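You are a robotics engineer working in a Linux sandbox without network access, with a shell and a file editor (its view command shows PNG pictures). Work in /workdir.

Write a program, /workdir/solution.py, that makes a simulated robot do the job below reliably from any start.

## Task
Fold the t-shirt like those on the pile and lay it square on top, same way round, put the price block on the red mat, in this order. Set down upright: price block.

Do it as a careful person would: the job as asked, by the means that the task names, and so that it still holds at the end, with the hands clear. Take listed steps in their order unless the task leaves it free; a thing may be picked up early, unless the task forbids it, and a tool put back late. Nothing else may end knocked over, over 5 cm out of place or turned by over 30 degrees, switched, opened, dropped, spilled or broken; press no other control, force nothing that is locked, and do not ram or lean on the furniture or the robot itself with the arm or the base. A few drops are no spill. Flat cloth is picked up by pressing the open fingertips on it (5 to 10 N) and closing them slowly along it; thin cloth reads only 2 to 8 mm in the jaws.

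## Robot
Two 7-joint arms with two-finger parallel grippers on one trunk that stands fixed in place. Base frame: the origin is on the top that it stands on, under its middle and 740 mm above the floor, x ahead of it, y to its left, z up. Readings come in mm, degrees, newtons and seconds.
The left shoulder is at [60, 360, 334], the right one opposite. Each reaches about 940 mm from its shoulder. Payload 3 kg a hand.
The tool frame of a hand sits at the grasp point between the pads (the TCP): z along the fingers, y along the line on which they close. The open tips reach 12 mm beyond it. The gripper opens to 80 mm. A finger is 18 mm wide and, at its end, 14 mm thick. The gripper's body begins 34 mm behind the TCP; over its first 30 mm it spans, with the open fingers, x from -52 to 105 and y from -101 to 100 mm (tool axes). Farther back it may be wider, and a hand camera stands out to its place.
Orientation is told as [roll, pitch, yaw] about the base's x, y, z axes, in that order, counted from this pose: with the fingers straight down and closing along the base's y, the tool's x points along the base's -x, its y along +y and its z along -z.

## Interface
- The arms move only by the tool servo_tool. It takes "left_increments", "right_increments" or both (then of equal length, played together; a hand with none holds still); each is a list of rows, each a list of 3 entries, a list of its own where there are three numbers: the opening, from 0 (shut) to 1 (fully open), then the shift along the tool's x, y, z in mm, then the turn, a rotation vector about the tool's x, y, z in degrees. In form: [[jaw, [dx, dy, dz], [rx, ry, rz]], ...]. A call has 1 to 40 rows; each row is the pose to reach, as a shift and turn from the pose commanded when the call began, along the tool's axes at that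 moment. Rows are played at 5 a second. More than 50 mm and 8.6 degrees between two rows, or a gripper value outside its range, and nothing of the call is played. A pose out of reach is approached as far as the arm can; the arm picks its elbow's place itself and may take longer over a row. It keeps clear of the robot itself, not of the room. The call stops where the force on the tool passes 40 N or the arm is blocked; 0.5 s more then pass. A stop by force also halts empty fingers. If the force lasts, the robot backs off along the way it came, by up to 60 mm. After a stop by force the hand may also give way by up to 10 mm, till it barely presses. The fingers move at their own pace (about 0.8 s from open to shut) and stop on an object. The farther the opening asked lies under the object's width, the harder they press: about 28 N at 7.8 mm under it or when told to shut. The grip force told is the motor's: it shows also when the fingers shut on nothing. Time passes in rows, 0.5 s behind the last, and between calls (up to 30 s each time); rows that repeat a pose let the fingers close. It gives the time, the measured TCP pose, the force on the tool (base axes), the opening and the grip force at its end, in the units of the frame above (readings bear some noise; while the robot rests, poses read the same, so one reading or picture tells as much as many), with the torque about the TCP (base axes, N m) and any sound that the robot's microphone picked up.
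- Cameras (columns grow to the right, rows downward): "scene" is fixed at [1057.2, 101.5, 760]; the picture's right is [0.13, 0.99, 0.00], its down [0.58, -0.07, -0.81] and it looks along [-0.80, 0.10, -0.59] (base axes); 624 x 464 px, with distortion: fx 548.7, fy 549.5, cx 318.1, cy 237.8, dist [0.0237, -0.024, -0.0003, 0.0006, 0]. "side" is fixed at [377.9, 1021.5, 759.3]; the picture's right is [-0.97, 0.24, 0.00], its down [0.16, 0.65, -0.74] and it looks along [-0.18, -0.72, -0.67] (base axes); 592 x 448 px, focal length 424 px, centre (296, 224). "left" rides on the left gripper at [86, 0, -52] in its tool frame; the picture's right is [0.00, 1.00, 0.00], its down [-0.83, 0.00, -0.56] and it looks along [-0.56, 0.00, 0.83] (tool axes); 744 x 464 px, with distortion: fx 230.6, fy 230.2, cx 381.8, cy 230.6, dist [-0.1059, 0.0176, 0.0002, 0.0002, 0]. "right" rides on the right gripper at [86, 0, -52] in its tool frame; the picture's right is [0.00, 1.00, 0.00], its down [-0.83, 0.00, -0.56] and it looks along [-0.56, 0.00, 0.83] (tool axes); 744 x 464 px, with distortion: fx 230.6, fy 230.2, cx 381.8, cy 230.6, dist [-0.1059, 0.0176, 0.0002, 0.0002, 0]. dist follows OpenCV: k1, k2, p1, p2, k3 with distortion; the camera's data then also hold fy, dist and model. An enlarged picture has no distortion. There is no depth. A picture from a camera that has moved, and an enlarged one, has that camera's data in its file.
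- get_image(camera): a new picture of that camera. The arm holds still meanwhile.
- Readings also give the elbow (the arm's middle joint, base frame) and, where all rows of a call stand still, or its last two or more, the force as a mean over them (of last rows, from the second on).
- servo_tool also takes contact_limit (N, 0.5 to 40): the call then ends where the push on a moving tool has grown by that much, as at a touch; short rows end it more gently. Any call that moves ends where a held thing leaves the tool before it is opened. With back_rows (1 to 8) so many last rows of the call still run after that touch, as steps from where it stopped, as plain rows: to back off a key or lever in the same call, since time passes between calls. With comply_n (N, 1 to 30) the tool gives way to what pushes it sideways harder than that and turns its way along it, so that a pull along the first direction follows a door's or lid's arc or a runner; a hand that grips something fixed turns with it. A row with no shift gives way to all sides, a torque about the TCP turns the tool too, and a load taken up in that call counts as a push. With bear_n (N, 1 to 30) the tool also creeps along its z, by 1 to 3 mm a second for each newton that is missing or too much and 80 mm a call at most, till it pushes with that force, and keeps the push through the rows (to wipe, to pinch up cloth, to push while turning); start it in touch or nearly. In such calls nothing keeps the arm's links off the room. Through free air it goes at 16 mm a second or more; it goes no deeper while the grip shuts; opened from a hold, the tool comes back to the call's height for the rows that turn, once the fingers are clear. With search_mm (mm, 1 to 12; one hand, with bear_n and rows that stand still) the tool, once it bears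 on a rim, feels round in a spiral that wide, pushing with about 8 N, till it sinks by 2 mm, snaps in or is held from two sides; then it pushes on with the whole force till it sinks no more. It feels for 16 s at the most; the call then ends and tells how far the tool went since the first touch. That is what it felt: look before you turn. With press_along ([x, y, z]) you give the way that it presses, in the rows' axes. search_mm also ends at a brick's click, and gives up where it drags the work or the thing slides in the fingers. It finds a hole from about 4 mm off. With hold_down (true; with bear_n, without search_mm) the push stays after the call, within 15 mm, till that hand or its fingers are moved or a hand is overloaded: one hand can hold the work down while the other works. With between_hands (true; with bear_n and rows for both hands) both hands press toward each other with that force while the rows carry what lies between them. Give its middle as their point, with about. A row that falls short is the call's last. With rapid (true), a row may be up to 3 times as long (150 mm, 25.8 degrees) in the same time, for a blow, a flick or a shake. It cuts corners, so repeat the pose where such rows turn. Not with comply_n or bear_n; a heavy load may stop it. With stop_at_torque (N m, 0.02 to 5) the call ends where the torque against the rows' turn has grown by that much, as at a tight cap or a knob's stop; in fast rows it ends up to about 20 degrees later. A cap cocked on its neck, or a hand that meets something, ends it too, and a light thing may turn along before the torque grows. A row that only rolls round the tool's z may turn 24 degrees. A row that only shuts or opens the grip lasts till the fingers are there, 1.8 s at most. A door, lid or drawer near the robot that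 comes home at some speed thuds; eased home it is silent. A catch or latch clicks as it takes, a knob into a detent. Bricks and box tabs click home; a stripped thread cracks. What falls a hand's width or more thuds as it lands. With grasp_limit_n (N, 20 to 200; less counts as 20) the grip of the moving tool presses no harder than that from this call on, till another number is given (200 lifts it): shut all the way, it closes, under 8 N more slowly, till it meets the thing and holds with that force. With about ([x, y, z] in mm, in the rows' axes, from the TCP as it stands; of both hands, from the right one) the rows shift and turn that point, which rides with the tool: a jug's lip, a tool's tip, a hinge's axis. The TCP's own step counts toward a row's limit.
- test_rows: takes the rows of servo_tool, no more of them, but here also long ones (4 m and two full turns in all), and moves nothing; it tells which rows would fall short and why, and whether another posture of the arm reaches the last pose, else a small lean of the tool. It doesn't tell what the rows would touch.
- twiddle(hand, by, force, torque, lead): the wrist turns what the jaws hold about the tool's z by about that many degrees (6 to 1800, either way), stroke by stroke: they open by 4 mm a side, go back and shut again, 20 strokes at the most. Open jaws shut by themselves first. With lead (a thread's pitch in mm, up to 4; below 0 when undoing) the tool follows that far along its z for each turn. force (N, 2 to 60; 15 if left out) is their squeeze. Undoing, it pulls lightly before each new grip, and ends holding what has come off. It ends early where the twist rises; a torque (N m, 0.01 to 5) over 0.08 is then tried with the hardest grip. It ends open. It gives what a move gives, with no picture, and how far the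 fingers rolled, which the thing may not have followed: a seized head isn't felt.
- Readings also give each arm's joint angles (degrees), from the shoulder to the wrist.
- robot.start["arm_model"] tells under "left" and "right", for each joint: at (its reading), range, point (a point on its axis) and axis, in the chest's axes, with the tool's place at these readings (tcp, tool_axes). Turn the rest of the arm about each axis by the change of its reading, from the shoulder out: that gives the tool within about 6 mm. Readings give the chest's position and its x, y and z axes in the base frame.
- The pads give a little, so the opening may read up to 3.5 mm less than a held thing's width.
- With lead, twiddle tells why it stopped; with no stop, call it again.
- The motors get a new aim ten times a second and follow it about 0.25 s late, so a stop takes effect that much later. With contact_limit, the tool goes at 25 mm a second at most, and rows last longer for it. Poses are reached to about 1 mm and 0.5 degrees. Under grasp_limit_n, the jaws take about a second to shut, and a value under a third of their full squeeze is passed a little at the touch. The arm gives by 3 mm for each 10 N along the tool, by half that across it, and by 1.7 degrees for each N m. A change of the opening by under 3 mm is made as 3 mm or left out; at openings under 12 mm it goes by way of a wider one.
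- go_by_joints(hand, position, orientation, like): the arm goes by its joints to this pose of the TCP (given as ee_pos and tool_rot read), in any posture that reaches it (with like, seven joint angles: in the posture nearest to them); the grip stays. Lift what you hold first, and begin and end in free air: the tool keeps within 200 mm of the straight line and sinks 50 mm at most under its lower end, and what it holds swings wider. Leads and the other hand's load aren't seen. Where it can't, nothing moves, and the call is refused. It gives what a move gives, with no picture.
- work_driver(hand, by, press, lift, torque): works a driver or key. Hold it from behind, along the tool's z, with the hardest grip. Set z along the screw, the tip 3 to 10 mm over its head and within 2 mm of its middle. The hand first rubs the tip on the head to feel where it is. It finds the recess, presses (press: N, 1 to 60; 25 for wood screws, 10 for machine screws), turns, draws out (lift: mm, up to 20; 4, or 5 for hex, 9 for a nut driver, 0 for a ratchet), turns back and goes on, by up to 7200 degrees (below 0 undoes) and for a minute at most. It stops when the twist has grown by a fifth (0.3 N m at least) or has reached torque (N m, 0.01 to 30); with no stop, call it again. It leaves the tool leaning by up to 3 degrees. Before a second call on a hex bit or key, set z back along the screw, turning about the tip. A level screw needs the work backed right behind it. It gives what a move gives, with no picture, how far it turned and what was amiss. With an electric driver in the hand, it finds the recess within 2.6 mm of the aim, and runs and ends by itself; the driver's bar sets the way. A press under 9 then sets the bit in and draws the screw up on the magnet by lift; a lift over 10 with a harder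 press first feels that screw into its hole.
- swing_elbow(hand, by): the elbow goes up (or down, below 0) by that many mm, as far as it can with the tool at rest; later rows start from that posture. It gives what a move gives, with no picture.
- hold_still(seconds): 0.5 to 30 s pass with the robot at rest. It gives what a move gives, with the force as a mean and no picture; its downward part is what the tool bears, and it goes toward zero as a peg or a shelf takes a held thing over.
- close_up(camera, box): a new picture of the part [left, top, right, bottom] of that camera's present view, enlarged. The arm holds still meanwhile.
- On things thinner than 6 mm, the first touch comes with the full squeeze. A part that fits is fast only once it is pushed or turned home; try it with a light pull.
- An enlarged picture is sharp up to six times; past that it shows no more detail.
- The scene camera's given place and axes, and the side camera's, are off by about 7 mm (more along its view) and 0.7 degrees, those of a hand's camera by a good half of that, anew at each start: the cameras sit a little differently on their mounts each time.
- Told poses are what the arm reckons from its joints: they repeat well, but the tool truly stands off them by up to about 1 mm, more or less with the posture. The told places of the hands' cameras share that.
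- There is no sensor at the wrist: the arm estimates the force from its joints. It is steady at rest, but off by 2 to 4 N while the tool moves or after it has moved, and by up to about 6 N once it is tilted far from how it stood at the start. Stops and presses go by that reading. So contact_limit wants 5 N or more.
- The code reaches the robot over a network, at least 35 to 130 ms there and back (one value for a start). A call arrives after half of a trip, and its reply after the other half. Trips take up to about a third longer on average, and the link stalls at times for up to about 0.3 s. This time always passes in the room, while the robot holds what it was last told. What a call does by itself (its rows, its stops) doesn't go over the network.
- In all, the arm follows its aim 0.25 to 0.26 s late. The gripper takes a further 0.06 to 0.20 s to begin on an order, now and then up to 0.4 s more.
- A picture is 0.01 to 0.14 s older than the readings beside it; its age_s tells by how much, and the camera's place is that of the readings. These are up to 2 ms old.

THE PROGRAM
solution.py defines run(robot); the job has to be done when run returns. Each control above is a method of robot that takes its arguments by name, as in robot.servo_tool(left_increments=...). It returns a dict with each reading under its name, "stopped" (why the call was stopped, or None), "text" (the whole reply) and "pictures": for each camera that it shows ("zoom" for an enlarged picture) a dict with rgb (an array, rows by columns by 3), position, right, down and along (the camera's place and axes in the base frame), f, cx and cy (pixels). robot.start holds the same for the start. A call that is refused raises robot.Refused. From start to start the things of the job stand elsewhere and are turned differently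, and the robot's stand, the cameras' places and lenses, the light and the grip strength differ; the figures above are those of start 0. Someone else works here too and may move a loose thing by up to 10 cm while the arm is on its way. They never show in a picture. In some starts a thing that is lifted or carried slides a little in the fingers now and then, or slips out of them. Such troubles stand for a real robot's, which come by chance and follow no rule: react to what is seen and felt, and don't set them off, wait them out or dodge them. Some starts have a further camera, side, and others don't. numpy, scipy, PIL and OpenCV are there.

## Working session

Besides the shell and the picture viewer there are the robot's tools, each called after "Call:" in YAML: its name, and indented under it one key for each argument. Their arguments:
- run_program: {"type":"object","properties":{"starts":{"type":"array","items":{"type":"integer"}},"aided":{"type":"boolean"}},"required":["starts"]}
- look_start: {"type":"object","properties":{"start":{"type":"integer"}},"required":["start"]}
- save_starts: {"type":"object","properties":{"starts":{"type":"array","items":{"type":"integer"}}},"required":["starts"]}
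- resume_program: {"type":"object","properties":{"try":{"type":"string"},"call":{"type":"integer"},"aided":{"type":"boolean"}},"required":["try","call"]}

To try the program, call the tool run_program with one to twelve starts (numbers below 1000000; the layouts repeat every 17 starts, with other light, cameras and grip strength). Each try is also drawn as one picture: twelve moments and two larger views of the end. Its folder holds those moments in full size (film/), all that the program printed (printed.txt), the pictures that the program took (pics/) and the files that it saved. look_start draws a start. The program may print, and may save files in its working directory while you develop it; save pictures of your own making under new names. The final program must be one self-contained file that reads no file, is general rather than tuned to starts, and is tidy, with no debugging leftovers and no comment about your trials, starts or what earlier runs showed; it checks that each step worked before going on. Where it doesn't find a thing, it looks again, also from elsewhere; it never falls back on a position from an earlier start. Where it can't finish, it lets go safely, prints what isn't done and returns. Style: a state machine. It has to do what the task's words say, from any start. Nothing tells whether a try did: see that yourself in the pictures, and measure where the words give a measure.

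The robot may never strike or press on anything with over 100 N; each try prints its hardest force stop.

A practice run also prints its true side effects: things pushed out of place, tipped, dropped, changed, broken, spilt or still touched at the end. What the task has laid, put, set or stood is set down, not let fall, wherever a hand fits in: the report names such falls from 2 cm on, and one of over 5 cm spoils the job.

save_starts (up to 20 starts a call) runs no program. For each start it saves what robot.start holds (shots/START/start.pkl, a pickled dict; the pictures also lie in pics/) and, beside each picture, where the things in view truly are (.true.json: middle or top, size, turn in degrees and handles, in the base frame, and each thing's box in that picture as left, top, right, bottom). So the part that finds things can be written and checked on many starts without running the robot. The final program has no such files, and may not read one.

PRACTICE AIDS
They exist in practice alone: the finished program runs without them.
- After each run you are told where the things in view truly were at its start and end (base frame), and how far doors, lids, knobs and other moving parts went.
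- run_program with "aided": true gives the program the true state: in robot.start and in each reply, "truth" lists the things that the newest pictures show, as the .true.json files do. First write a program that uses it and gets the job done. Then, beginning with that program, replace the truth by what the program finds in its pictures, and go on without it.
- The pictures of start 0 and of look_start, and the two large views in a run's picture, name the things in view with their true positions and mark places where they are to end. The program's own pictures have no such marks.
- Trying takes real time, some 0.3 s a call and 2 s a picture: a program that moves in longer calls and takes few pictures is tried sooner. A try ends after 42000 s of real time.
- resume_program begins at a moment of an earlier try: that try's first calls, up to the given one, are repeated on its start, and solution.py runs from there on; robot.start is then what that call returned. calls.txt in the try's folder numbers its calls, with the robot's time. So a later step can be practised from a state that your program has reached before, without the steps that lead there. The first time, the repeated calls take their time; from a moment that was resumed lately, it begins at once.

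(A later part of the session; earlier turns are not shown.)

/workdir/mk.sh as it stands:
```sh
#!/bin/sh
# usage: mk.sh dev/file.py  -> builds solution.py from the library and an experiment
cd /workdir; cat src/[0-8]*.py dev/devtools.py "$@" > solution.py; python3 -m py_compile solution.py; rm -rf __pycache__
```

```bash
cd /workdir; cat src/40_find.py; cat dev/devtools.py
```

```text
# ---------------------------------------------------------------------------- finding things in pictures

class Box:
    """A rectangle seen from above: `along` is the direction of its length."""

    def __init__(self, points, angle):
        self.angle, self.along = angle, direction(angle)
        self.across = leftward(self.along)
        local = points @ np.array([self.along, self.across]).T
        low, high = local.min(0), local.max(0)
        self.length, self.width = high - low
        self.centre = (low + high) / 2 @ np.array([self.along, self.across])

    @classmethod
    def narrowest(cls, points, near=0.0, span=90.0):
        """The narrowest rectangle round the points whose angle lies within `span` of `near`."""
        hull = cv2.convexHull(points.astype(np.float32))[:, 0].astype(float)
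        return min((cls(hull, near + step) for step in np.arange(-span, span, 0.5)), key=lambda box: box.width)

    def point(self, along, across=0.0):
        return self.centre + along * self.along + across * self.across

    def local(self, xy):
        return (np.asarray(xy) - self.centre) @ np.array([self.along, self.across]).T


class Patch:
    """One connected piece of a colour on a level raster."""

    def __init__(self, grid, mask):
        self.grid, self.mask = grid, ndimage.binary_fill_holes(mask)
        self.outline = grid.outline(self.mask)
        self.centre = grid.xy[self.mask].mean(0)
        self.area = self.mask.sum() * grid.cell ** 2

    def covers(self, xy):
        return self.grid.lookup(self.mask, xy)

    def fullness(self, radius):
        """For each point of the outline, the share of a disc round it that the patch covers."""
        kernel = disc(radius / self.grid.cell).astype(np.float32)
        share = cv2.filter2D(self.mask.astype(np.float32), -1, kernel / kernel.sum(), borderType=cv2.BORDER_CONSTANT)
        return self.grid.lookup(share, self.outline)


class Overhead:
    """A picture from above, laid on the level plane at height z."""

    def __init__(self, picture, z, front_edge, cell=2.0):
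        reach = min(0.9 * (picture.position[2] - z), 460)
        x, y = picture.position[:2]
        self.grid = Grid((max(x - reach, -120), min(x + reach, front_edge + 70)), (y - reach, y + reach), cell)
        self.colours = picture.colours(self.grid.points(z))
        self.eye, self.z = picture.position, z

    def filled_by(self, slab):
        """The cells in which a pressed shirt shows, with what it lies on."""
        mask = False
        for z in (0, slab.base + Slab.THICKNESS):
            xy = self.eye[:2] + (self.grid.xy - self.eye[:2]) * (self.eye[2] - z) / (self.eye[2] - self.z)
            mask = mask | (np.abs(slab.local(xy)) < [FOLDED_LENGTH / 2 + 6, FOLDED_WIDTH / 2 + 6]).all(2)
        return mask

    def patches(self, mask, least, most=np.inf):
        """The pieces of a mask whose area lies between two bounds."""
        found = [Patch(self.grid, piece) for piece in pieces(mask, least / self.grid.cell ** 2)]
        return [patch for patch in found if patch.area <= most]

    def red_patches(self):
        """The red patches as two lists: suns printed on a shirt, and those that lie by themselves."""
        suns, others = [], []
        for patch in self.patches(opened(self.colours.red, 3 / self.grid.cell), 600):
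            ring = grown(patch.mask, 12 / self.grid.cell) & ~grown(patch.mask, 5 / self.grid.cell)
            printed = self.colours.yellow[ring].mean() > 0.45 and np.median(self.colours.hue[patch.mask]) > 0.125
            (suns if printed else others).append(patch)
        return suns, others

    def garments(self, slabs=()):
        """The garments that show, but for the given pressed shirts."""
        mask = self.colours.cloth
        for slab in slabs:
            mask = mask & ~self.filled_by(slab)
        for patch in self.red_patches()[1]:
            mask = mask & ~grown(patch.mask, 5 / self.grid.cell)
        return self.patches(closed(opened(mask, 1), 5 / self.grid.cell), 12000)

    def prints(self):
        """For each print that shows: the middle of its sun and the rectangle round its waves."""
        found = []
        for sun in self.red_patches()[0]:
            near = np.linalg.norm(self.grid.xy - sun.centre, axis=2) < 115
            waves = self.grid.xy[opened(self.colours.blue, 1) & near]
            if len(waves) * self.grid.cell ** 2 > 500:
                found.append((sun, Box.narrowest(waves, heading(waves.mean(0) - sun.centre) + 90, 20)))
        return found


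def find_slab(picture, front_edge, base, near=None):
    """A pressed shirt of the pile that lies at height `base`, told by its flat and whole print."""
    slabs = [Slab(sun.centre - Slab.SUN * direction(waves.angle - 90), waves.angle - 90, base)
             for sun, waves in Overhead(picture, base + Slab.THICKNESS, front_edge).prints()
             if 1600 < sun.area < 2600 and 112 < waves.length < 140 and 44 < waves.width < 70]
    return next((slab for slab in slabs if near is None or np.linalg.norm(slab.centre - near) < 130), None)


def find_covered_slab(picture, front_edge, slab):
    """A pressed shirt of which only the fold shows, and which may have slid along its length."""
    view = Overhead(picture, slab.base + 14, front_edge, cell=1.0)
    cloth, steps = opened(view.colours.cloth, 1), np.arange(70.0, 140.0)
    ends = [steps[view.grid.lookup(cloth, slab.point(0, across) + steps[:, None] * slab.along)].max(initial=0)
            for across in range(-80, 81, 8)]
    slid = np.percentile(ends, 80) - Slab.LENGTH / 2
    return Slab(slab.point(slid), slab.angle, slab.base) if abs(slid) < 25 else None


def find_shirt(picture, front_edge, slabs, z):
    """The largest garment that is none of the given pressed shirts."""
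    view = Overhead(picture, z, front_edge)
    for garment in view.garments(slabs):
        if all(np.linalg.norm(garment.centre - slab.centre) > 130 for slab in slabs):
            garment.sun = next((sun for sun in view.red_patches()[0] if garment.covers(sun.centre)), None)
            return garment
    return None


def find_sun(picture, front_edge, z, near):
    """The sun of the print that shows close to a place at height z."""
    suns = [sun for sun in Overhead(picture, z, front_edge).red_patches()[0] if np.linalg.norm(sun.centre - near) < 80]
    return min(suns, key=lambda sun: np.linalg.norm(sun.centre - near), default=None)


def find_mat(picture, front_edge):
    """The red area of the mat's size that is not printed on a shirt; the price block may part it in two."""
    patches = Overhead(picture, MAT_SIZE[2], front_edge, cell=1.0).red_patches()[1]
    for patch in patches:
        parts = [part for part in patches if np.linalg.norm(part.centre - patch.centre) < 75]
        if 0.45 < sum(part.area for part in parts) / (MAT_SIZE[0] * MAT_SIZE[1]) < 1.4:
            return Box.narrowest(np.concatenate([part.outline for part in parts]))
    return None


def find_block(picture, front_edge):
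    """The top of the upright price block."""
    view = Overhead(picture, BLOCK_SIZE[2], front_edge, cell=1.0)
    mask = view.colours.tan & (view.grid.xy < [front_edge + 10, WIDEST_TABLE]).all(2)
    for patch in view.garments():
        mask &= ~grown(patch.mask, 4)
    boxes = []
    for patch in view.patches(closed(opened(mask, 3), 3), 600, 4500):
        lit = view.colours.brightness > 0.72 * np.percentile(view.colours.brightness[patch.mask], 80)
        boxes += [Box.narrowest(top.outline) for top in view.patches(opened(patch.mask & lit, 3), 500)[:1]]
    boxes = [box for box in boxes if 40 < box.length < 80 and 14 < box.width < 50]
    return min(boxes, key=lambda box: np.hypot(box.length - BLOCK_SIZE[0], box.width - BLOCK_SIZE[1]), default=None)


def find_rim(picture, grid, axis):
    """Where, along an axis of the raster, the table top meets its wooden rim, seen from beyond the rim."""
    share = picture.colours(grid.points(0)).wood.mean(1 - axis)
    if share.max() < 0.7:
        return None
    return float(grid.origin[axis] + grid.cell * np.argmax(share > 0.6 * share.max()))


def carved(pictures, grid, heights):
    """The cells of a stack of rasters that show as the largest garment in every picture that has them in view."""
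    masks = [ndimage.binary_fill_holes(closed(picture.colours().cloth, 2)) for picture in pictures]
    masks = [mask & largest(grown(mask, 3)) for mask in masks]
    solid = []
    for z in heights:
        points = grid.points(z)
        seen = np.array([picture.sees(points) for picture in pictures])
        cloth = np.array([picture.sample(mask, points) > 0.4 for picture, mask in zip(pictures, masks)])
        solid.append((cloth | ~seen).all(0) & (seen.sum(0) >= 2))
    return largest(ndimage.binary_opening(solid, np.ones((2, 2, 2))))


def summits(values, places, apart):
    """Indices of the local minima of `values`, the lowest first."""
    order, found = np.argsort(values), []
    for i in order:
        if not np.isfinite(values[i]):
            break
        near = np.linalg.norm(places - places[i], axis=1) < apart
        if values[i] <= values[near].min() and not near[found].any():
            found.append(i)
    return found


def inward_from(shirt, tip):
    """The direction from a point of the outline into the cloth."""
    near = shirt.mask & (np.linalg.norm(shirt.grid.xy - tip, axis=2) < 70)
    return unit(shirt.grid.xy[near].mean(0) - tip)


def find_lobe(heap):
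    """Of the three ends that stick out most from a heap, the one that lies by itself: likeliest a sleeve."""
    tips = heap.outline[summits(heap.fullness(60), heap.outline, 50)[:3]]
    return max(tips, key=lambda tip: np.linalg.norm(tips - tip, axis=1).sum())


def find_hanging_tips(pictures, holder):
    """The lowest points of a shirt that hangs from `holder`, the lowest first."""
    grid = Grid(holder[0] + np.array([-150, 150]), holder[1] + np.array([-150, 150]), 3.0)
    heights = np.arange(max(holder[2] - 580, 80), holder[2] - 220, 3.0)
    solid = carved(pictures, grid, heights)
    bottom = np.where(solid.any(0), heights[solid.argmax(0)], np.inf)
    places, levels = grid.xy[np.isfinite(bottom)], bottom[np.isfinite(bottom)]
    tips = []
    for i in summits(levels, places, 28):
        end = (np.linalg.norm(places - places[i], axis=1) < 28) & (levels < levels[i] + 10)
        tips.append(at(places[end].mean(0), levels[i]))
    return [tip for tip in tips if tip[2] < tips[0][2] + 70]


class NearEdge:
    """The straight stretch of a dragged-out shirt's outline that faces the robot; the left corner comes first."""

    def __init__(self, shirt):
        outline, points = shirt.outline, shirt.grid.xy[shirt.mask]

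        def straightness(inward):
            depth, along = outline @ inward, outline @ leftward(inward)
            return len(np.unique(np.round(along[depth < depth.min() + 14] / 6)))
        inward = max(map(direction, np.arange(-15.0, 16.0)), key=straightness)
        across, front = leftward(inward), (outline @ inward).min()
        widths = [np.ptp(points[np.abs(points @ inward - front - depth) < 4] @ across) for depth in (36, 52, 68)]
        band = outline[outline @ inward < front + 50]
        self.corners = [band[np.argmax(band @ (side * across - inward))] for side in (1, -1)]
        self.is_hem = min(widths) > SHIRT_WIDTH - 40 and max(widths) < SHIRT_WIDTH + 18
        self.is_shoulder = 200 < widths[0] <= SHIRT_WIDTH - 40


class Layout:
    """A shirt that lies lengthwise with its hem toward the robot, measured from the middle of the hem."""

    def __init__(self, shirt):
        self.shirt = shirt
        points = shirt.grid.xy[shirt.mask]
        self.hem, self.along = np.array([points[:, 0].min(), shirt.centre[1]]), np.array([1.0, 0.0])
        self.across = leftward(self.along)
        stations = np.arange(45.0, 215.0, 6.0)
        for _ in range(3):
            middle = [(self.reach(1, a) - self.reach(-1, a)) / 2 for a in stations]
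            slope, offset = np.polyfit(stations, middle, 1)
            self.hem = self.hem + offset * self.across
            self.along = unit(self.along + slope * self.across)
            self.across = leftward(self.along)
            inner = np.abs((points - self.hem) @ self.across) < 60
            self.hem = self.hem + np.percentile((points[inner] - self.hem) @ self.along, 0.5) * self.along
        self.widths = np.array([self.reach(1, a) + self.reach(-1, a) for a in stations])
        self.length = ((points - self.hem) @ self.along).max()

    def point(self, along, across=0.0):
        return self.hem + along * self.along + across * self.across

    def reach(self, side, along):
        """How far the cloth reaches from the middle line to one side."""
        steps = np.arange(0.0, 280.0, 1.0)
        covered = self.shirt.covers(self.point(along) + side * steps[:, None] * self.across)
        return steps[covered].max(initial=0.0)


class Packet(Box):
    """A folded shirt seen from above: `along` runs from the collar to the fold."""

    def __init__(self, shirt):
        super().__init__(shirt.outline, Box.narrowest(shirt.outline, 0.0, 20.0).angle)
        self.fullness = shirt.area / (self.length * self.width)
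        self.sides = np.percentile(self.local(shirt.grid.xy[shirt.mask])[:, 1], [2, 98])
        self.sun = None if shirt.sun is None else self.local(shirt.sun.centre)
        self.sun_to_fold = None if shirt.sun is None else self.length / 2 - self.sun[0]

    def is_neat(self, slack):
        """Whether it is square, of the right size and has its print in the middle, give or take `slack`."""
        if self.sun is None or self.fullness < 0.75 - slack / 300:
            return False
        misses = (abs(self.width - 179) - 25, self.length - 252, abs(self.sun_to_fold - 102) - 28,
                  abs(self.sun[1] - self.sides.mean()) - 26)
        return max(misses) < slack


import time, pickle, builtins, sys
def print(*a,**k):
    with open("dev.txt","a") as f, np.printoptions(precision=0,suppress=True): builtins.print(*[round(float(x),1) if isinstance(x,(float,np.floating)) else x for x in a],file=f)
class Logged:
    def __init__(self, robot):
        self._r = robot; self.start = robot.start; self.Refused = robot.Refused; self.n=0; self.t=robot.start["clock"]
    def __getattr__(self, name):
        def call(**kw):
            t=time.time()
            r = getattr(self._r, name)(**kw)
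            self.n+=1
            with open("log.pkl", "ab") as f: pickle.dump((name, kw, {k: v for k, v in r.items() if k != "pictures"}), f)
            if "clock" in r and name not in ("get_image","close_up"):
                hs=[h for h in HANDS if h+"_increments" in kw or kw.get("hand")==h]
                print("  #%d %s t=%.0f (+%.1f, real %.0f)"%(self.n,name[:5],r["clock"],r["clock"]-self.t,time.time()-t), *["%s %s %s F%s gap %s/%s"%(h[0].upper(),np.round(r[h+"_ee_pos"]).astype(int).tolist(),np.round(r[h+"_tool_rot"]).astype(int).tolist(),np.round(r[h+"_contact_force"]).astype(int).tolist(),r[h+"_finger_gap"],r[h+"_grip_force"]) for h in hs], "STOP "+r["stopped"][:110] if r["stopped"] else "")
            self.t=r.get("clock",self.t)
            return r
        return call
def tshirt(b):
    ts=[t for t in b.reading.get("truth",[]) if t["name"]=="yellow t-shirt"]
    if ts: b.known=ts[0]; print("  truth",*[np.array(ts[0][k]).astype(int).tolist() for k in ("own_corners","neck","top_z")],ts[0]["lies_open"])
    return getattr(b,"known",None)
def explain(b,name,p):
    room=b.room; out=[]; name=sys._getframe(2).f_code.co_name
    for hand,q in p.postures.items():
        arm=room.arms[hand]; centres,radii=arm.spheres(q),arm.radii
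        moving,wrist,foot=arm.link>=2,arm.link>=5,arm.link<=1
        c,r=centres[:,moving],radii[moving]; fixed=room.TRUNK
        own=np.linalg.norm(centres[:,wrist,None]-centres[:,None,foot],axis=3)
        d=dict(trunk=(np.linalg.norm(c[:,:,None]-fixed[:,:3],axis=3)-r[:,None]-fixed[:,3]),back=(c[:,:,0]-r)-room.back_wall,side=(c[:,:,1]-r)-WORKSPACE_SIDES[0],
          table=3*(np.hypot(np.maximum(c[:,:-1,0]-room.front_edge,0),np.maximum(c[:,:-1,2],0))-r[:-1]),joint=3*np.minimum(q-arm.low,arm.high-q),own=own-radii[wrist,None]-radii[foot],jerk=36-2*np.abs(np.diff(q,axis=0,prepend=q[:1]))+35)
        tcp=arm.pose(q)[0]
        for k,v in d.items():
            if v.min()<15:
                i=np.unravel_index(v.argmin(),v.shape); out.append("%s.%s%s=%d@%s"%(hand[0],k,i[1]+1 if k in("joint","jerk") else "",v.min(),tcp[i[0]].astype(int).tolist()))
    if len(p.postures)==2:
        v=room.between(p.postures)
        if v.min()<25: out.append("between=%d@%s"%(v.min(),room.arms["left"].pose(p.postures["left"])[0][v.argmin()].astype(int).tolist()))
    if name!="look_down" or p.clearance<15: print("PLAN",name,round(p.clearance),{h[0]:int(o) for h,o in p.option.items()},*out)
_plan=Body.plan
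def _logged_plan(self,*a,**k):
    p=_plan(self,*a,**k); explain(self,"",p); return p
Body.plan=_logged_plan
class Dev(Job):
    def watch(self):
        for c in ("scene","side"):
            try: self.body.call("get_image",camera=c)
            except NoRoom: pass
        tshirt(self.body)
        if self.tray: self.slabs()
    def step(self,state):
        print("STATE",state.__name__,"call",self.body.robot.n)
        return super().step(state)
    def let_go(self):
        import traceback
        e=sys.exc_info()[1]
        if e is not None:
            if not isinstance(e,Setback): print("CRASH",traceback.format_exc())
            self.watch()
        return super().let_go()
    def check_packet(self):
        try: return super().check_packet()
        finally:
            p=self.packet
            if p: print("packet", p.centre, p.angle, p.length, p.width, p.sides, "full", 100 * p.fullness, "sun", p.sun, "F", p.sun_to_fold)
    def shirt_offset(self,slab):
        o=super().shirt_offset(slab); print("offset",o); self.watch(); return o
    def slabs(self): print("  T",*["%s y%s t%s|"%(np.round(x["centre"]).astype(int).tolist(),x.get("yaw"),x.get("tilt")) for x in self.body.reading.get("truth",[]) if x["name"].startswith("folded")])
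    def see_slab(self,*a):
        s=super().see_slab(*a); print("slab",s.centre,s.angle); self.slabs(); return s
    def named(self,p):
        t=tshirt(self.body)
        if not t: return ""
        d=np.linalg.norm(np.array(t["own_corners"])[:,:len(p)]-p,axis=1); return "%s(%d)"%(("hem0","hem1","sleeve2","sleeve3")[d.argmin()],d.min())
    def lift(self,hand,s,tip,*a): print("LIFT",hand,tip,self.named(tip),a[-1]); return super().lift(hand,s,tip,*a)
    def choose_tip(self,tips,axis):
        t=super().choose_tip(tips,axis); print("TIPS holder",self.named(self.body.position(self.holder)),[p.astype(int).tolist() for p in tips],"took",t,self.named(t)); return t
    def see_shirt(self,*a):
        s=super().see_shirt(*a); tshirt(self.body); return s
def drive(job,state,most=40):
    n=0
    try:
        while state and n<most:
            print("STATE",state.__name__,"call",job.body.robot.n); job.tries[state]+=1; state=state(); n+=1
    except Setback as e: print("SETBACK",e); job.watch()
    except Exception:
        import traceback; print(traceback.format_exc())
```

```bash
cd /workdir; ./mk.sh dev/e27.py; tail -20 solution.py; cat dev/story.sh
```

```text
    except Setback as e: print("SETBACK",e); job.watch()
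    except Exception:
        import traceback; print(traceback.format_exc())
class Exp(Dev):
    def shut(self,*a,**k):
        f=sys._getframe(1).f_code.co_name=="ferry" and self.tray is not None
        if f: self.watch()
        try: return super().shut(*a,**k)
        finally:
            if f: self.watch()
    def return_tray(self):
        if self.holder is None: self.shirt_offset(self.tray)
        return super().return_tray()
def run(robot):
    job=Exp(Logged(robot)); job.MOST_RESTARTS=2; job.MOST_TRIES=9; job.MOST_REPEATS=3
    job.BARE=(10.0,2.0,-6.0)[int(abs(robot.start["left_ee_pos"][0])*10+abs(robot.start["right_ee_pos"][1])*10)%3]; print("BARE",job.BARE)
    try: job.run()
    except Exception:
        import traceback; print(traceback.format_exc())
    print("END"); job.watch()
#!/bin/sh
# story.sh RUN [starts]: the condensed log
r=$1; shift
for d in $(if [ $# -gt 0 ]; then for s in "$@"; do echo runs/${r}_start$s; done; else ls -d runs/${r}_*; fi); do echo "== $d"
grep -v '^  #\|^  T\|^PLAN\|^  truth\|^slab\|^edge\|^END' $d/dev.txt | python3 -c "
import sys,re
out=[]
for l in sys.stdin:
    l=l.strip().replace('array','').replace('([','[').replace('])',']').replace('. ',' ').replace('.]',']').replace('.,',',')
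    if l.startswith('STATE'): w=l.split(); l=w[1]+'@'+w[3]
    elif l.startswith('TIPS'): l='T:'+l.split()[2]+'>'+l.split()[-1]
    elif l.startswith('FORCED'): l='F:'+l.split()[-1]
    elif l.startswith('LIFT'): l='L:'+l.split()[1][0]+l.split()[-2]
    elif l.startswith('hem'): l='hem:'+'/'.join(x[0] for x in l.split()[-4:-2])
    elif l.startswith('strip'): l='strip'
    elif l.startswith('overhang'): l='oh:'+l.split()[-1]
    elif l.startswith('packet'): l='P:'+'x'.join(l.split(']')[1].split()[1:3])+' F'+l.split()[-1]
    elif l.startswith('block') or l.startswith('[') or l[0].isdigit(): continue
    elif l.startswith('SETBACK'): l='\n  !! '+l[8:110]+'\n '
    out.append(re.sub(' +',' ',l))
print(' ',' '.join(out))"
done
```

Call:
run_program:
  starts: [112,113,114,115,116,117,118,119,120,121,126,128]
  aided: true

```text
start 112: the program ran to its end; ended at 436 s after 203 calls; force stops 0; side effects: none; picture: runs/044_start112/film.png
truly, at the start (base frame, mm): yellow t-shirt middle [217.0, -90.0, 26.0], its own corners (two of the hem, then the upper outer ends) [[200.0, -82.0, 1.0], [228.0, -143.0, 1.0], [246.0, -181.0, 5.0], [159.0, -10.0, 1.0]], the middle of its top edge [206.0, -205.0, 1.0], 24% lying open; price block middle [381.0, 722.0, 18.0], turned 26.0 degrees; red mat top [397.0, 565.0, 3.0], turned 90.0 degrees
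truly, at the end (base frame, mm): yellow t-shirt middle [100.0, 606.0, 75.0], its own corners (two of the hem, then the upper outer ends) [[45.0, 550.0, 70.0], [5.0, 661.0, 69.0], [64.0, 567.0, 76.0], [42.0, 599.0, 66.0]], the middle of its top edge [-7.0, 572.0, 60.0], 29% lying open; price block middle [398.0, 566.0, 21.0], turned 0.0 degrees; red mat top [397.0, 565.0, 3.0], turned 90.0 degrees; folded yellow t-shirt middle [104.0, 613.0, 52.0], turned 104.0 degrees; folded yellow t-shirt middle [97.0, 612.0, 31.0], turned 104.0 degrees; folded yellow t-shirt middle [94.0, 603.0, 10.0], turned 102.0 degrees

start 113: the program ran to its end; ended at 439 s after 217 calls; force stops 1, the hardest at 52 N; side effects: none; picture: runs/044_start113/film.png
truly, at the start (base frame, mm): yellow t-shirt middle [184.0, -61.0, 26.0], its own corners (two of the hem, then the upper outer ends) [[165.0, -59.0, 1.0], [212.0, -107.0, 1.0], [242.0, -136.0, 5.0], [102.0, -6.0, 1.0]], the middle of its top edge [213.0, -173.0, 1.0], 24% lying open; price block middle [329.0, 719.0, 18.0], turned -167.0 degrees; red mat top [347.0, 565.0, 3.0], turned 90.0 degrees; folded yellow t-shirt middle [168.0, 563.0, 52.0], turned 90.0 degrees; folded yellow t-shirt middle [162.0, 569.0, 31.0], turned 92.0 degrees; folded yellow t-shirt middle [159.0, 564.0, 10.0], turned 89.0 degrees
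truly, at the end (base frame, mm): yellow t-shirt middle [185.0, 561.0, 77.0], its own corners (two of the hem, then the upper outer ends) [[118.0, 504.0, 69.0], [122.0, 578.0, 69.0], [158.0, 559.0, 74.0], [127.0, 551.0, 66.0]], the middle of its top edge [77.0, 551.0, 65.0], 28% lying open; price block middle [347.0, 565.0, 21.0], turned 103.0 degrees; red mat top [347.0, 565.0, 3.0], turned 90.0 degrees; folded yellow t-shirt middle [169.0, 564.0, 52.0], turned 91.0 degrees; folded yellow t-shirt middle [161.0, 568.0, 31.0], turned 92.0 degrees; folded yellow t-shirt middle [158.0, 564.0, 10.0], turned 89.0 degrees

start 114: the program ran to its end; ended at 432 s after 213 calls; force stops 0; side effects: shop tees was pushed out of place; picture: runs/044_start114/film.png
truly, at the start (base frame, mm): yellow t-shirt middle [241.0, -1.0, 26.0], its own corners (two of the hem, then the upper outer ends) [[222.0, 0.0, 1.0], [272.0, -45.0, 1.0], [303.0, -73.0, 5.0], [157.0, 50.0, 1.0]], the middle of its top edge [276.0, -111.0, 1.0], 24% lying open; price block middle [372.0, 766.0, 18.0], turned -173.0 degrees; red mat top [397.0, 515.0, 3.0], turned 90.0 degrees; folded yellow t-shirt middle [145.0, 580.0, 52.0], turned 69.0 degrees; folded yellow t-shirt middle [146.0, 587.0, 31.0], turned 70.0 degrees
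truly, at the end (base frame, mm): yellow t-shirt middle [426.0, 264.0, 36.0], its own corners (two of the hem, then the upper outer ends) [[381.0, 246.0, 30.0], [371.0, 319.0, 35.0], [359.0, 304.0, 22.0], [369.0, 247.0, 29.0]], the middle of its top edge [307.0, 247.0, 24.0], 27% lying open; price block middle [372.0, 766.0, 18.0], turned -173.0 degrees; red mat top [397.0, 515.0, 3.0], turned 90.0 degrees; folded yellow t-shirt middle [420.0, 263.0, 10.0], turned 89.0 degrees

start 115: the program ran to its end; ended at 345 s after 145 calls; force stops 1, the hardest at 59 N; side effects: shop tees was pushed out of place; picture: runs/044_start115/film.png
truly, at the start (base frame, mm): yellow t-shirt middle [184.0, -95.0, 26.0], its own corners (two of the hem, then the upper outer ends) [[168.0, -86.0, 1.0], [192.0, -148.0, 1.0], [208.0, -187.0, 5.0], [131.0, -12.0, 1.0]], the middle of its top edge [167.0, -209.0, 1.0], 24% lying open; price block middle [425.0, 641.0, 18.0], turned 118.0 degrees; red mat top [397.0, 515.0, 3.0], turned 90.0 degrees; folded yellow t-shirt middle [214.0, 557.0, 52.0], turned 62.0 degrees; folded yellow t-shirt middle [216.0, 560.0, 31.0], turned 63.0 degrees; folded yellow t-shirt middle [208.0, 558.0, 10.0], turned 61.0 degrees
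truly, at the end (base frame, mm): yellow t-shirt middle [433.0, 246.0, 36.0], its own corners (two of the hem, then the upper outer ends) [[377.0, 238.0, 28.0], [376.0, 279.0, 29.0], [371.0, 269.0, 34.0], [396.0, 224.0, 36.0]], the middle of its top edge [320.0, 243.0, 22.0], 28% lying open; price block middle [425.0, 641.0, 18.0], turned 118.0 degrees; red mat top [397.0, 515.0, 3.0], turned 90.0 degrees; folded yellow t-shirt middle [420.0, 249.0, 10.0], turned 87.0 degrees

start 116: the program ran to its end; ended at 408 s after 194 calls; force stops 0; side effects: none; picture: runs/044_start116/film.png
truly, at the start (base frame, mm): yellow t-shirt middle [238.0, -13.0, 26.0], its own corners (two of the hem, then the upper outer ends) [[220.0, -6.0, 1.0], [254.0, -64.0, 1.0], [275.0, -100.0, 5.0], [172.0, 61.0, 1.0]], the middle of its top edge [238.0, -128.0, 1.0], 24% lying open; price block middle [355.0, 675.0, 18.0], turned -122.0 degrees; red mat top [347.0, 565.0, 3.0], turned 90.0 degrees; folded yellow t-shirt middle [149.0, 591.0, 52.0], turned 75.0 degrees; folded yellow t-shirt middle [148.0, 603.0, 31.0], turned 76.0 degrees; folded yellow t-shirt middle [142.0, 597.0, 10.0], turned 73.0 degrees
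truly, at the end (base frame, mm): yellow t-shirt middle [162.0, 584.0, 77.0], its own corners (two of the hem, then the upper outer ends) [[65.0, 577.0, 76.0], [120.0, 683.0, 88.0], [108.0, 565.0, 72.0], [132.0, 547.0, 77.0]], the middle of its top edge [65.0, 601.0, 69.0], 26% lying open; price block middle [343.0, 567.0, 21.0], turned 179.0 degrees; red mat top [347.0, 565.0, 3.0], turned 90.0 degrees; folded yellow t-shirt middle [150.0, 592.0, 52.0], turned 77.0 degrees; folded yellow t-shirt middle [148.0, 603.0, 31.0], turned 76.0 degrees; folded yellow t-shirt middle [141.0, 597.0, 10.0], turned 74.0 degrees

start 117: the program ran to its end; ended at 410 s after 212 calls; force stops 0; side effects: shop tees was pushed out of place; picture: runs/044_start117/film.png
truly, at the start (base frame, mm): yellow t-shirt middle [237.0, -55.0, 26.0], its own corners (two of the hem, then the upper outer ends) [[223.0, -42.0, 1.0], [231.0, -108.0, 1.0], [237.0, -150.0, 5.0], [206.0, 38.0, 1.0]], the middle of its top edge [191.0, -161.0, 1.0], 24% lying open; price block middle [384.0, 644.0, 18.0], turned -89.0 degrees; red mat top [347.0, 565.0, 3.0], turned 90.0 degrees; folded yellow t-shirt middle [145.0, 572.0, 52.0], turned 61.0 degrees; folded yellow t-shirt middle [148.0, 576.0, 31.0], turned 62.0 degrees; folded yellow t-shirt middle [140.0, 573.0, 10.0], turned 60.0 degrees
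truly, at the end (base frame, mm): yellow t-shirt middle [379.0, 233.0, 36.0], its own corners (two of the hem, then the upper outer ends) [[316.0, 191.0, 31.0], [310.0, 271.0, 28.0], [316.0, 297.0, 32.0], [338.0, 235.0, 31.0]], the middle of its top edge [266.0, 230.0, 26.0], 28% lying open; price block middle [384.0, 644.0, 18.0], turned -89.0 degrees; red mat top [347.0, 565.0, 3.0], turned 90.0 degrees; folded yellow t-shirt middle [372.0, 234.0, 10.0], turned 89.0 degrees

start 118: the program ran to its end; ended at 335 s after 154 calls; force stops 1, the hardest at 54 N; side effects: shop tees was pushed out of place; picture: runs/044_start118/film.png
truly, at the start (base frame, mm): yellow t-shirt middle [290.0, -196.0, 26.0], its own corners (two of the hem, then the upper outer ends) [[274.0, -185.0, 1.0], [293.0, -249.0, 1.0], [305.0, -289.0, 5.0], [244.0, -108.0, 1.0]], the middle of its top edge [262.0, -307.0, 1.0], 24% lying open; price block middle [334.0, 724.0, 18.0], turned 92.0 degrees; red mat top [397.0, 465.0, 3.0], turned 90.0 degrees; folded yellow t-shirt middle [178.0, 539.0, 52.0], turned 78.0 degrees; folded yellow t-shirt middle [177.0, 554.0, 31.0], turned 79.0 degrees; folded yellow t-shirt middle [171.0, 547.0, 10.0], turned 77.0 degrees
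truly, at the end (base frame, mm): yellow t-shirt middle [436.0, 253.0, 34.0], its own corners (two of the hem, then the upper outer ends) [[376.0, 230.0, 32.0], [364.0, 299.0, 34.0], [379.0, 267.0, 31.0], [370.0, 292.0, 33.0]], the middle of its top edge [325.0, 265.0, 22.0], 27% lying open; price block middle [334.0, 724.0, 18.0], turned 92.0 degrees; red mat top [397.0, 465.0, 3.0], turned 90.0 degrees; folded yellow t-shirt middle [420.0, 257.0, 10.0], turned 88.0 degrees

start 119: the program ran to its end; ended at 450 s after 212 calls; force stops 0; side effects: none; picture: runs/044_start119/film.png
truly, at the start (base frame, mm): yellow t-shirt middle [233.0, -87.0, 26.0], its own corners (two of the hem, then the upper outer ends) [[215.0, -82.0, 1.0], [254.0, -136.0, 1.0], [279.0, -170.0, 5.0], [161.0, -20.0, 1.0]], the middle of its top edge [244.0, -201.0, 1.0], 24% lying open; price block middle [302.0, 683.0, 18.0], turned -17.0 degrees; red mat top [347.0, 515.0, 3.0], turned 90.0 degrees; folded yellow t-shirt middle [92.0, 570.0, 52.0], turned 102.0 degrees; folded yellow t-shirt middle [86.0, 571.0, 31.0], turned 104.0 degrees; folded yellow t-shirt middle [81.0, 563.0, 10.0], turned 101.0 degrees
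truly, at the end (base frame, mm): yellow t-shirt middle [102.0, 570.0, 75.0], its own corners (two of the hem, then the upper outer ends) [[45.0, 533.0, 70.0], [13.0, 608.0, 68.0], [31.0, 561.0, 67.0], [61.0, 517.0, 73.0]], the middle of its top edge [-5.0, 546.0, 64.0], 28% lying open; price block middle [345.0, 516.0, 21.0], turned -18.0 degrees; red mat top [347.0, 515.0, 3.0], turned 90.0 degrees; folded yellow t-shirt middle [92.0, 570.0, 52.0], turned 103.0 degrees; folded yellow t-shirt middle [84.0, 571.0, 31.0], turned 104.0 degrees; folded yellow t-shirt middle [80.0, 563.0, 10.0], turned 101.0 degrees

start 120: the program ran to its end; ended at 423 s after 194 calls; force stops 0; side effects: none; picture: runs/044_start120/film.png
truly, at the start (base frame, mm): yellow t-shirt middle [241.0, 34.0, 26.0], its own corners (two of the hem, then the upper outer ends) [[223.0, 40.0, 1.0], [257.0, -17.0, 1.0], [280.0, -53.0, 5.0], [174.0, 107.0, 1.0]], the middle of its top edge [242.0, -81.0, 1.0], 24% lying open; price block middle [311.0, 762.0, 18.0], turned -114.0 degrees; red mat top [347.0, 565.0, 3.0], turned 90.0 degrees; folded yellow t-shirt middle [192.0, 558.0, 52.0], turned 96.0 degrees; folded yellow t-shirt middle [185.0, 559.0, 31.0], turned 97.0 degrees; folded yellow t-shirt middle [180.0, 554.0, 10.0], turned 94.0 degrees
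truly, at the end (base frame, mm): yellow t-shirt middle [194.0, 556.0, 75.0], its own corners (two of the hem, then the upper outer ends) [[126.0, 525.0, 73.0], [111.0, 583.0, 69.0], [127.0, 556.0, 68.0], [147.0, 510.0, 74.0]], the middle of its top edge [96.0, 535.0, 69.0], 27% lying open; price block middle [345.0, 563.0, 21.0], turned -174.0 degrees; red mat top [347.0, 565.0, 3.0], turned 90.0 degrees; folded yellow t-shirt middle [190.0, 558.0, 52.0], turned 96.0 degrees; folded yellow t-shirt middle [184.0, 559.0, 31.0], turned 97.0 degrees; folded yellow t-shirt middle [180.0, 554.0, 10.0], turned 94.0 degrees

start 121: the program ran to its end; ended at 401 s after 181 calls; force stops 0; side effects: none; picture: runs/044_start121/film.png
truly, at the start (base frame, mm): yellow t-shirt middle [146.0, 8.0, 26.0], its own corners (two of the hem, then the upper outer ends) [[132.0, 21.0, 1.0], [140.0, -46.0, 1.0], [146.0, -87.0, 5.0], [115.0, 102.0, 1.0]], the middle of its top edge [100.0, -98.0, 1.0], 24% lying open; price block middle [277.0, 688.0, 18.0], turned -33.0 degrees; red mat top [347.0, 565.0, 3.0], turned 90.0 degrees; folded yellow t-shirt middle [64.0, 597.0, 52.0], turned 91.0 degrees; folded yellow t-shirt middle [58.0, 603.0, 31.0], turned 92.0 degrees; folded yellow t-shirt middle [55.0, 599.0, 10.0], turned 89.0 degrees
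truly, at the end (base frame, mm): yellow t-shirt middle [62.0, 598.0, 76.0], its own corners (two of the hem, then the upper outer ends) [[-12.0, 572.0, 80.0], [-7.0, 629.0, 71.0], [19.0, 636.0, 74.0], [6.0, 561.0, 77.0]], the middle of its top edge [-46.0, 616.0, 64.0], 27% lying open; price block middle [345.0, 564.0, 21.0], turned -5.0 degrees; red mat top [347.0, 565.0, 3.0], turned 90.0 degrees; folded yellow t-shirt middle [65.0, 601.0, 52.0], turned 89.0 degrees; folded yellow t-shirt middle [57.0, 603.0, 31.0], turned 92.0 degrees; folded yellow t-shirt middle [54.0, 599.0, 10.0], turned 89.0 degrees

start 126: the program ran to its end; ended at 429 s after 190 calls; force stops 0; side effects: none; picture: runs/044_start126/film.png
truly, at the start (base frame, mm): yellow t-shirt middle [258.0, -45.0, 26.0], its own corners (two of the hem, then the upper outer ends) [[239.0, -45.0, 1.0], [290.0, -88.0, 1.0], [322.0, -115.0, 5.0], [171.0, 3.0, 1.0]], the middle of its top edge [296.0, -154.0, 1.0], 24% lying open; price block middle [326.0, 578.0, 18.0], turned 95.0 degrees; red mat top [397.0, 515.0, 3.0], turned 90.0 degrees; folded yellow t-shirt middle [136.0, 565.0, 52.0], turned 68.0 degrees; folded yellow t-shirt middle [137.0, 572.0, 31.0], turned 69.0 degrees
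truly, at the end (base frame, mm): yellow t-shirt middle [141.0, 559.0, 77.0], its own corners (two of the hem, then the upper outer ends) [[77.0, 563.0, 69.0], [98.0, 608.0, 74.0], [77.0, 564.0, 71.0], [102.0, 575.0, 74.0]], the middle of its top edge [38.0, 609.0, 64.0], 27% lying open; price block middle [394.0, 516.0, 21.0], turned 95.0 degrees; red mat top [397.0, 515.0, 3.0], turned 90.0 degrees; folded yellow t-shirt middle [140.0, 565.0, 52.0], turned 70.0 degrees; folded yellow t-shirt middle [136.0, 572.0, 31.0], turned 69.0 degrees; folded yellow t-shirt middle [129.0, 566.0, 10.0], turned 66.0 degrees

start 128: the program ran to its end; ended at 470 s after 209 calls; force stops 0; side effects: shop tees was pushed out of place; picture: runs/044_start128/film.png
truly, at the start (base frame, mm): yellow t-shirt middle [315.0, -424.0, 26.0], its own corners (two of the hem, then the upper outer ends) [[299.0, -415.0, 1.0], [324.0, -477.0, 1.0], [340.0, -516.0, 5.0], [261.0, -342.0, 1.0]], the middle of its top edge [298.0, -538.0, 1.0], 24% lying open; price block middle [372.0, 234.0, 18.0], turned -26.0 degrees; red mat top [397.0, 115.0, 3.0], turned 90.0 degrees; folded yellow t-shirt middle [219.0, 36.0, 52.0], turned 71.0 degrees; folded yellow t-shirt middle [219.0, 45.0, 31.0], turned 72.0 degrees; folded yellow t-shirt middle [212.0, 39.0, 10.0], turned 70.0 degrees
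truly, at the end (base frame, mm): yellow t-shirt middle [441.0, 242.0, 37.0], its own corners (two of the hem, then the upper outer ends) [[398.0, 232.0, 38.0], [389.0, 310.0, 35.0], [363.0, 250.0, 26.0], [390.0, 208.0, 37.0]], the middle of its top edge [329.0, 232.0, 24.0], 29% lying open; price block middle [264.0, 422.0, 18.0], turned 3.0 degrees; red mat top [397.0, 115.0, 3.0], turned 90.0 degrees; folded yellow t-shirt middle [421.0, 246.0, 12.0], turned 88.0 degrees
```

```bash
cd /workdir; for s in 112 113 114 115 116 117 118 119 120 121 126 128; do echo "== $s"; grep -n 'BARE\|Setback\|^offset\|Not done\|job is done\|^packet\|CRASH' runs/044_start$s/dev.txt | cut -c1-150; done
```

```text
== 112
1:BARE 10.0
115:packet [400.   3.] 6.5 221.0 169.9 [-80.  80.] full 92.4 sun [ 5. -5.] F 105.7
168:packet [400.   3.] 6.0 220.5 170.0 [-80.  80.] full 92.3 sun [ 5. -3.] F 105.0
186:offset [-7.  4.]
208:offset [-13.   4.]
227:The job is done.
== 113
1:BARE 2.0
115:packet [349.  25.] 3.5 221.0 187.9 [-87.  88.] full 91.1 sun [1. 5.] F 109.5
149:packet [349.  25.] 3.5 219.4 189.3 [-86.  88.] full 90.8 sun [2. 6.] F 108.2
167:offset [2. 3.]
180:Setback in return_tray: the fingers do not hold the tray alone
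188:offset [-8.  3.]
201:Setback in return_tray: the fingers do not hold the tray alone
209:offset [-7.  3.]
230:offset [6. 3.]
249:The job is done.
== 114
1:BARE 2.0
116:packet [396.  25.] 4.5 234.1 175.0 [-82.  80.] full 88.6 sun [ 8. -8.] F 109.4
150:packet [396.  26.] 4.5 233.9 175.0 [-83.  80.] full 88.7 sun [ 8. -8.] F 109.1
168:offset [-0. -3.]
181:Setback in return_tray: the fingers do not hold the tray alone
189:offset [-13.  -3.]
202:Setback in return_tray: the fingers do not hold the tray alone
210:offset [-9. -2.]
222:Setback in return_tray: the fingers do not hold the tray alone
230:offset [-10.  -2.]
243:Setback in return_tray: the fingers do not hold the tray alone
250:Not done: lay it square on the pile; put the price block on the red mat; put the pile's top shirt back.
== 115
1:BARE 2.0
116:packet [391.   9.] 0.0 228.0 178.0 [-83.  83.] full 91.6 sun [ 7. -3.] F 107.0
150:packet [391.   9.] 0.0 230.0 178.0 [-83.  83.] full 91.0 sun [ 7. -2.] F 107.8
168:offset [3. 1.]
172:Setback in return_tray: the arms have no room for the move
175:Not done: lay it square on the pile; put the price block on the red mat; put the pile's top shirt back.
== 116
1:BARE 10.0
117:packet [347.  -1.] 0.5 208.4 179.9 [-85.  82.] full 90.4 sun [19. -1.] F 85.3
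151:packet [347.  -2.] 0.5 208.4 179.9 [-85.  83.] full 90.8 sun [19. -1.] F 85.4
169:offset [-5.  2.]
191:offset [-20.  -2.]
204:offset [9. 1.]
223:The job is done.
== 117
1:BARE 2.0
116:packet [347.  -2.] 3.0 224.8 192.6 [-81.  91.] full 87.9 sun [2. 7.] F 110.0
150:packet [346.  -2.] 3.5 225.0 192.7 [-81.  91.] full 87.9 sun [3. 8.] F 109.8
168:offset [-1. -3.]
181:Setback in return_tray: the fingers do not hold the tray alone
189:offset [-10.  -4.]
202:Setback in return_tray: the fingers do not hold the tray alone
210:offset [-6. -4.]
223:Setback in return_tray: the fingers do not hold the tray alone
231:offset [-7. -5.]
244:Setback in return_tray: the fingers do not hold the tray alone
249:Not done: lay it square on the pile; put the price block on the red mat; put the pile's top shirt back.
== 118
1:BARE -6.0
121:packet [394.  17.] 4.5 224.5 170.9 [-80.  81.] full 92.6 sun [16.  3.] F 96.5
155:packet [395.  17.] 4.5 224.5 170.5 [-81.  81.] full 92.4 sun [16.  4.] F 96.4
173:offset [9. 1.]
177:Setback in return_tray: the arms have no room for the move
180:Not done: lay it square on the pile; put the price block on the red mat; put the pile's top shirt back.
== 119
1:BARE 10.0
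116:packet [346.   1.] 0.0 212.0 174.0 [-81.  83.] full 94.1 sun [2. 0.] F 104.2
166:packet [346.   1.] 0.0 210.0 174.0 [-81.  83.] full 94.7 sun [ 1. -1.] F 104.0
185:offset [-8. -4.]
207:offset [-19.  -5.]
220:offset [13. -2.]
239:The job is done.
== 120
1:BARE 10.0
116:packet [342.   4.] 5.0 228.8 179.7 [-82.  84.] full 88.0 sun [ 6. -1.] F 108.9
151:packet [342.   4.] 5.0 229.0 180.2 [-82.  85.] full 87.6 sun [ 6. -0.] F 108.8
169:offset [-8. -0.]
191:offset [-22.   1.]
204:offset [ 5. -1.]
223:The job is done.
== 121
1:BARE 2.0
116:packet [345. -11.] -1.5 217.3 169.2 [-81.  81.] full 92.1 sun [18.  8.] F 90.8
150:packet [345. -11.] -2.0 218.5 170.5 [-81.  81.] full 90.8 sun [18.  8.] F 91.3
168:offset [1. 2.]
190:offset [-14.   4.]
209:The job is done.
== 126
1:BARE 10.0
115:packet [401.  -6.] 5.0 217.6 177.1 [-80.  84.] full 89.0 sun [-4.  8.] F 112.7
149:packet [399.  -5.] 4.5 217.6 177.0 [-80.  84.] full 89.0 sun [-3.  8.] F 112.1
166:offset [-6.  1.]
187:offset [-20.   1.]
200:offset [10.  1.]
219:The job is done.
== 128
1:BARE -6.0
186:packet [405.   6.] 0.0 204.0 180.0 [-84.  86.] full 95.1 sun [-5. -2.] F 107.4
206:packet [404.   6.] 0.0 202.0 182.0 [-85.  85.] full 94.9 sun [-5. -3.] F 106.2
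242:offset [ 4. -4.]
246:Setback in return_tray: the arms have no room for the move
249:Not done: lay it square on the pile; put the price block on the red mat; put the pile's top shirt back.
```

```bash
cd /workdir; for s in 114 115; do echo "== $s"; awk '/STATE load_tray/{p=1} p' runs/044_start$s/dev.txt | cut -c1-190 | head -48; done
```

```text
== 114
STATE load_tray call 122
  #123 go_by t=292 (+1.7, real 1) L [514, 261, 399] [0, 34, 0] F[-2, -1, 2] gap 79.6/0.1 
slab [424. 261.] -0.1
  T [423, 264, 10] y89.0 t0|
PLAN load_tray 35 {'l': 25, 'r': 23}
  #125 go_by t=298 (+6.9, real 4) L [547, 158, 100] [-62, -6, -75] F[-1, 1, 4] gap 79.6/0.1 
  #126 go_by t=302 (+3.2, real 2) R [547, -86, 99] [62, -6, 84] F[6, 0, 0] gap 39.5/0.0 
  #127 servo t=304 (+2.0, real 2) L [493, 104, 14] [-62, -5, -75] F[-1, 2, 5] gap 79.6/0.2 R [494, -41, 13] [62, -6, 84] F[4, 0, -1] gap 79.6/0.1 
  #128 servo t=306 (+2.4, real 66) L [493, 104, 14] [-63, -5, -75] F[-3, 2, 5] gap 7.8/18.8 R [494, -41, 14] [62, -6, 84] F[4, 0, 0] gap 7.8/18.0 
  #129 servo t=312 (+5.9, real 241) L [278, 332, 290] [-30, 0, -90] F[-1, -2, 3] gap 7.2/17.4 R [275, 185, 278] [17, -29, 81] F[1, 4, 0] gap 7.4/16.7 
  #130 servo t=317 (+5.1, real 158) L [515, 331, 48] [-45, 0, -90] F[-4, 0, 4] gap 7.2/17.2 R [504, 184, 47] [49, -21, 68] F[-1, 3, 1] gap 7.4/17.3 
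  #131 servo t=320 (+3.5, real 54) L [566, 331, 161] [-30, 0, -90] F[-1, 2, 2] gap 28.1/0.2 R [566, 184, 160] [34, -26, 73] F[3, 0, 0] gap 28.5/0.0 
  #132 go_by t=324 (+3.3, real 3) L [466, 261, 399] [0, 34, 0] F[-1, 1, 1] gap 28.1/0.1 
  #133 go_by t=327 (+3.1, real 2) R [460, -360, 359] [0, 0, 0] F[0, 4, -1] gap 28.5/0.0 
  #134 servo t=328 (+1.6, real 1) L [466, 261, 399] [0, 34, 0] F[-1, 1, 1] gap 79.8/0.0 
STATE return_tray call 135
  #136 go_by t=330 (+1.0, real 1) L [466, 261, 399] [0, 34, 0] F[-1, 1, 1] gap 79.8/0.1 
offset [-0. -3.]
  truth [[381, 246, 30], [371, 319, 35], [358, 303, 22], [369, 247, 30]] [309, 247, 25] 67 0.3
  T [419, 264, 10] y89.0 t0|
  #140 go_by t=331 (+1.2, real 1) L [466, 261, 399] [0, 34, 0] F[-1, 1, 1] gap 79.8/0.1 
PLAN ferry 28 {'l': 0}
  #142 go_by t=334 (+3.2, real 2) L [579, 260, 104] [-70, 0, -90] F[-2, 2, 4] gap 79.8/0.0 
  #143 servo t=338 (+3.8, real 48) L [523, 261, 24] [-86, 0, -90] F[-3, 0, 4] gap 30.0/0.4 
  truth [[379, 246, 34], [369, 319, 38], [357, 303, 24], [367, 247, 32]] [308, 247, 25] 72 0.3
  T [418, 264, 15] y89.0 t3|
  #146 servo t=344 (+6.2, real 118) L [522, 261, 24] [-87, 0, -90] F[-2, 0, 6] gap 22.2/24.8 
  truth [[378, 246, 35], [367, 319, 39], [357, 303, 25], [366, 247, 33]] [306, 247, 25] 73 0.3
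  T [417, 264, 17] y89.0 t4|
  #149 servo t=348 (+4.3, real 53) L [579, 261, 104] [-70, 0, -90] F[-2, 1, 4] gap 30.2/0.1 
Setback in return_tray: the fingers do not hold the tray alone
  truth [[381, 246, 30], [370, 319, 35], [359, 303, 22], [369, 247, 29]] [308, 247, 24] 66 0.3
  T [419, 263, 10] y89.0 t0|
  #152 servo t=350 (+1.8, real 1) L [579, 261, 104] [-70, 0, -90] F[-2, 1, 4] gap 54.3/0.0 
  #153 servo t=351 (+1.2, real 1) L [606, 261, 114] [-70, 0, -90] F[-2, 2, 5] gap 54.3/0.0 
STATE return_tray call 153
  #154 go_by t=354 (+3.2, real 3) L [477, 261, 398] [0, 34, 0] F[0, 2, 3] gap 54.3/0.0 
  #155 servo t=356 (+1.2, real 1) L [477, 261, 398] [0, 34, 0] F[0, 2, 3] gap 80.0/0.0 
offset [-13.  -3.]
  truth [[381, 246, 30], [370, 319, 35], [359, 303, 22], [369, 247, 29]] [308, 247, 24] 66 0.3
  T [419, 263, 10] y89.0 t0|
  #159 go_by t=357 (+1.2, real 1) L [477, 261, 398] [0, 34, 0] F[0, 2, 3] gap 80.0/0.0 
PLAN ferry 35 {'l': 1}
  #161 go_by t=360 (+3.3, real 2) L [576, 260, 104] [70, 0, 90] F[-3, 2, 5] gap 80.0/0.0 
  #162 servo t=364 (+3.8, real 35) L [518, 261, 24] [86, 0, 90] F[-2, 2, 5] gap 30.2/0.6 
  truth [[379, 245, 33], [368, 319, 38], [357, 303, 24], [367, 247, 32]] [306, 247, 25] 75 0.3
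  T [418, 263, 15] y89.0 t2|
  #165 servo t=370 (+6.2, real 130) L [518, 261, 24] [87, 0, 90] F[-1, 1, 7] gap 22.0/24.7 
== 115
STATE load_tray call 122
  #123 go_by t=303 (+2.3, real 1) L [514, 243, 399] [0, 34, 0] F[-2, -1, 2] gap 79.9/0.0 
slab [427. 246.] -1.8
  T [426, 247, 10] y89.0 t0|
PLAN load_tray 35 {'l': 25, 'r': 23}
  #125 go_by t=311 (+8.1, real 5) L [548, 131, 100] [-62, -6, -79] F[-4, -2, 3] gap 79.9/0.0 
  #126 go_by t=314 (+3.2, real 2) R [548, -114, 100] [63, -6, 79] F[0, -2, 0] gap 40.0/0.1 
  #127 servo t=316 (+2.0, real 2) L [495, 81, 14] [-63, -6, -80] F[0, -1, 3] gap 79.9/0.2 R [495, -64, 13] [62, -6, 79] F[1, -3, -1] gap 79.9/0.0 
  #128 servo t=318 (+2.0, real 53) L [495, 82, 15] [-63, -6, -80] F[-1, 0, 6] gap 6.7/21.4 R [495, -64, 14] [62, -6, 79] F[0, -3, 1] gap 7.0/22.1 
  #129 servo t=325 (+6.3, real 209) L [287, 321, 289] [-30, 0, -92] F[0, -2, 2] gap 6.7/21.6 R [278, 174, 286] [17, -29, 80] F[-2, 0, -4] gap 7.0/21.9 
  #130 servo t=330 (+5.2, real 166) L [522, 314, 48] [-45, 0, -92] F[-4, -3, 4] gap 6.7/22.4 R [517, 166, 47] [49, -21, 66] F[-2, -1, 0] gap 7.0/22.1 
  #131 servo t=333 (+3.4, real 46) L [572, 311, 161] [-30, 0, -92] F[-2, -1, 1] gap 27.4/0.1 R [566, 166, 159] [34, -26, 72] F[0, 0, -2] gap 27.8/0.1 
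  #132 go_by t=337 (+3.3, real 2) L [470, 246, 400] [0, 34, 0] F[-3, -2, 1] gap 27.4/0.1 
  #133 go_by t=340 (+2.9, real 2) R [460, -360, 360] [0, 0, 0] F[0, 2, -2] gap 27.8/0.1 
  #134 servo t=341 (+1.4, real 1) L [470, 246, 399] [0, 34, 0] F[-2, -2, 1] gap 79.9/0.1 
STATE return_tray call 135
  #136 go_by t=342 (+1.4, real 1) L [470, 246, 399] [0, 34, 0] F[-2, -2, 1] gap 79.9/0.1 
offset [3. 1.]
  truth [[377, 238, 28], [376, 279, 29], [371, 269, 34], [396, 224, 36]] [320, 243, 22] 58 0.3
  T [420, 249, 10] y87.0 t0|
  #140 go_by t=344 (+1.6, real 1) L [470, 246, 399] [0, 34, 0] F[-2, -2, 1] gap 79.9/0.1 
Setback in return_tray: the arms have no room for the move
  truth [[377, 238, 28], [376, 279, 29], [371, 269, 34], [396, 224, 36]] [320, 243, 22] 58 0.3
  T [420, 249, 10] y87.0 t0|
Not done: lay it square on the pile; put the price block on the red mat; put the pile's top shirt back.
END
  truth [[377, 238, 28], [376, 279, 29], [371, 269, 34], [396, 224, 36]] [320, 243, 22] 58 0.3
  T [420, 249, 10] y87.0 t0|
```

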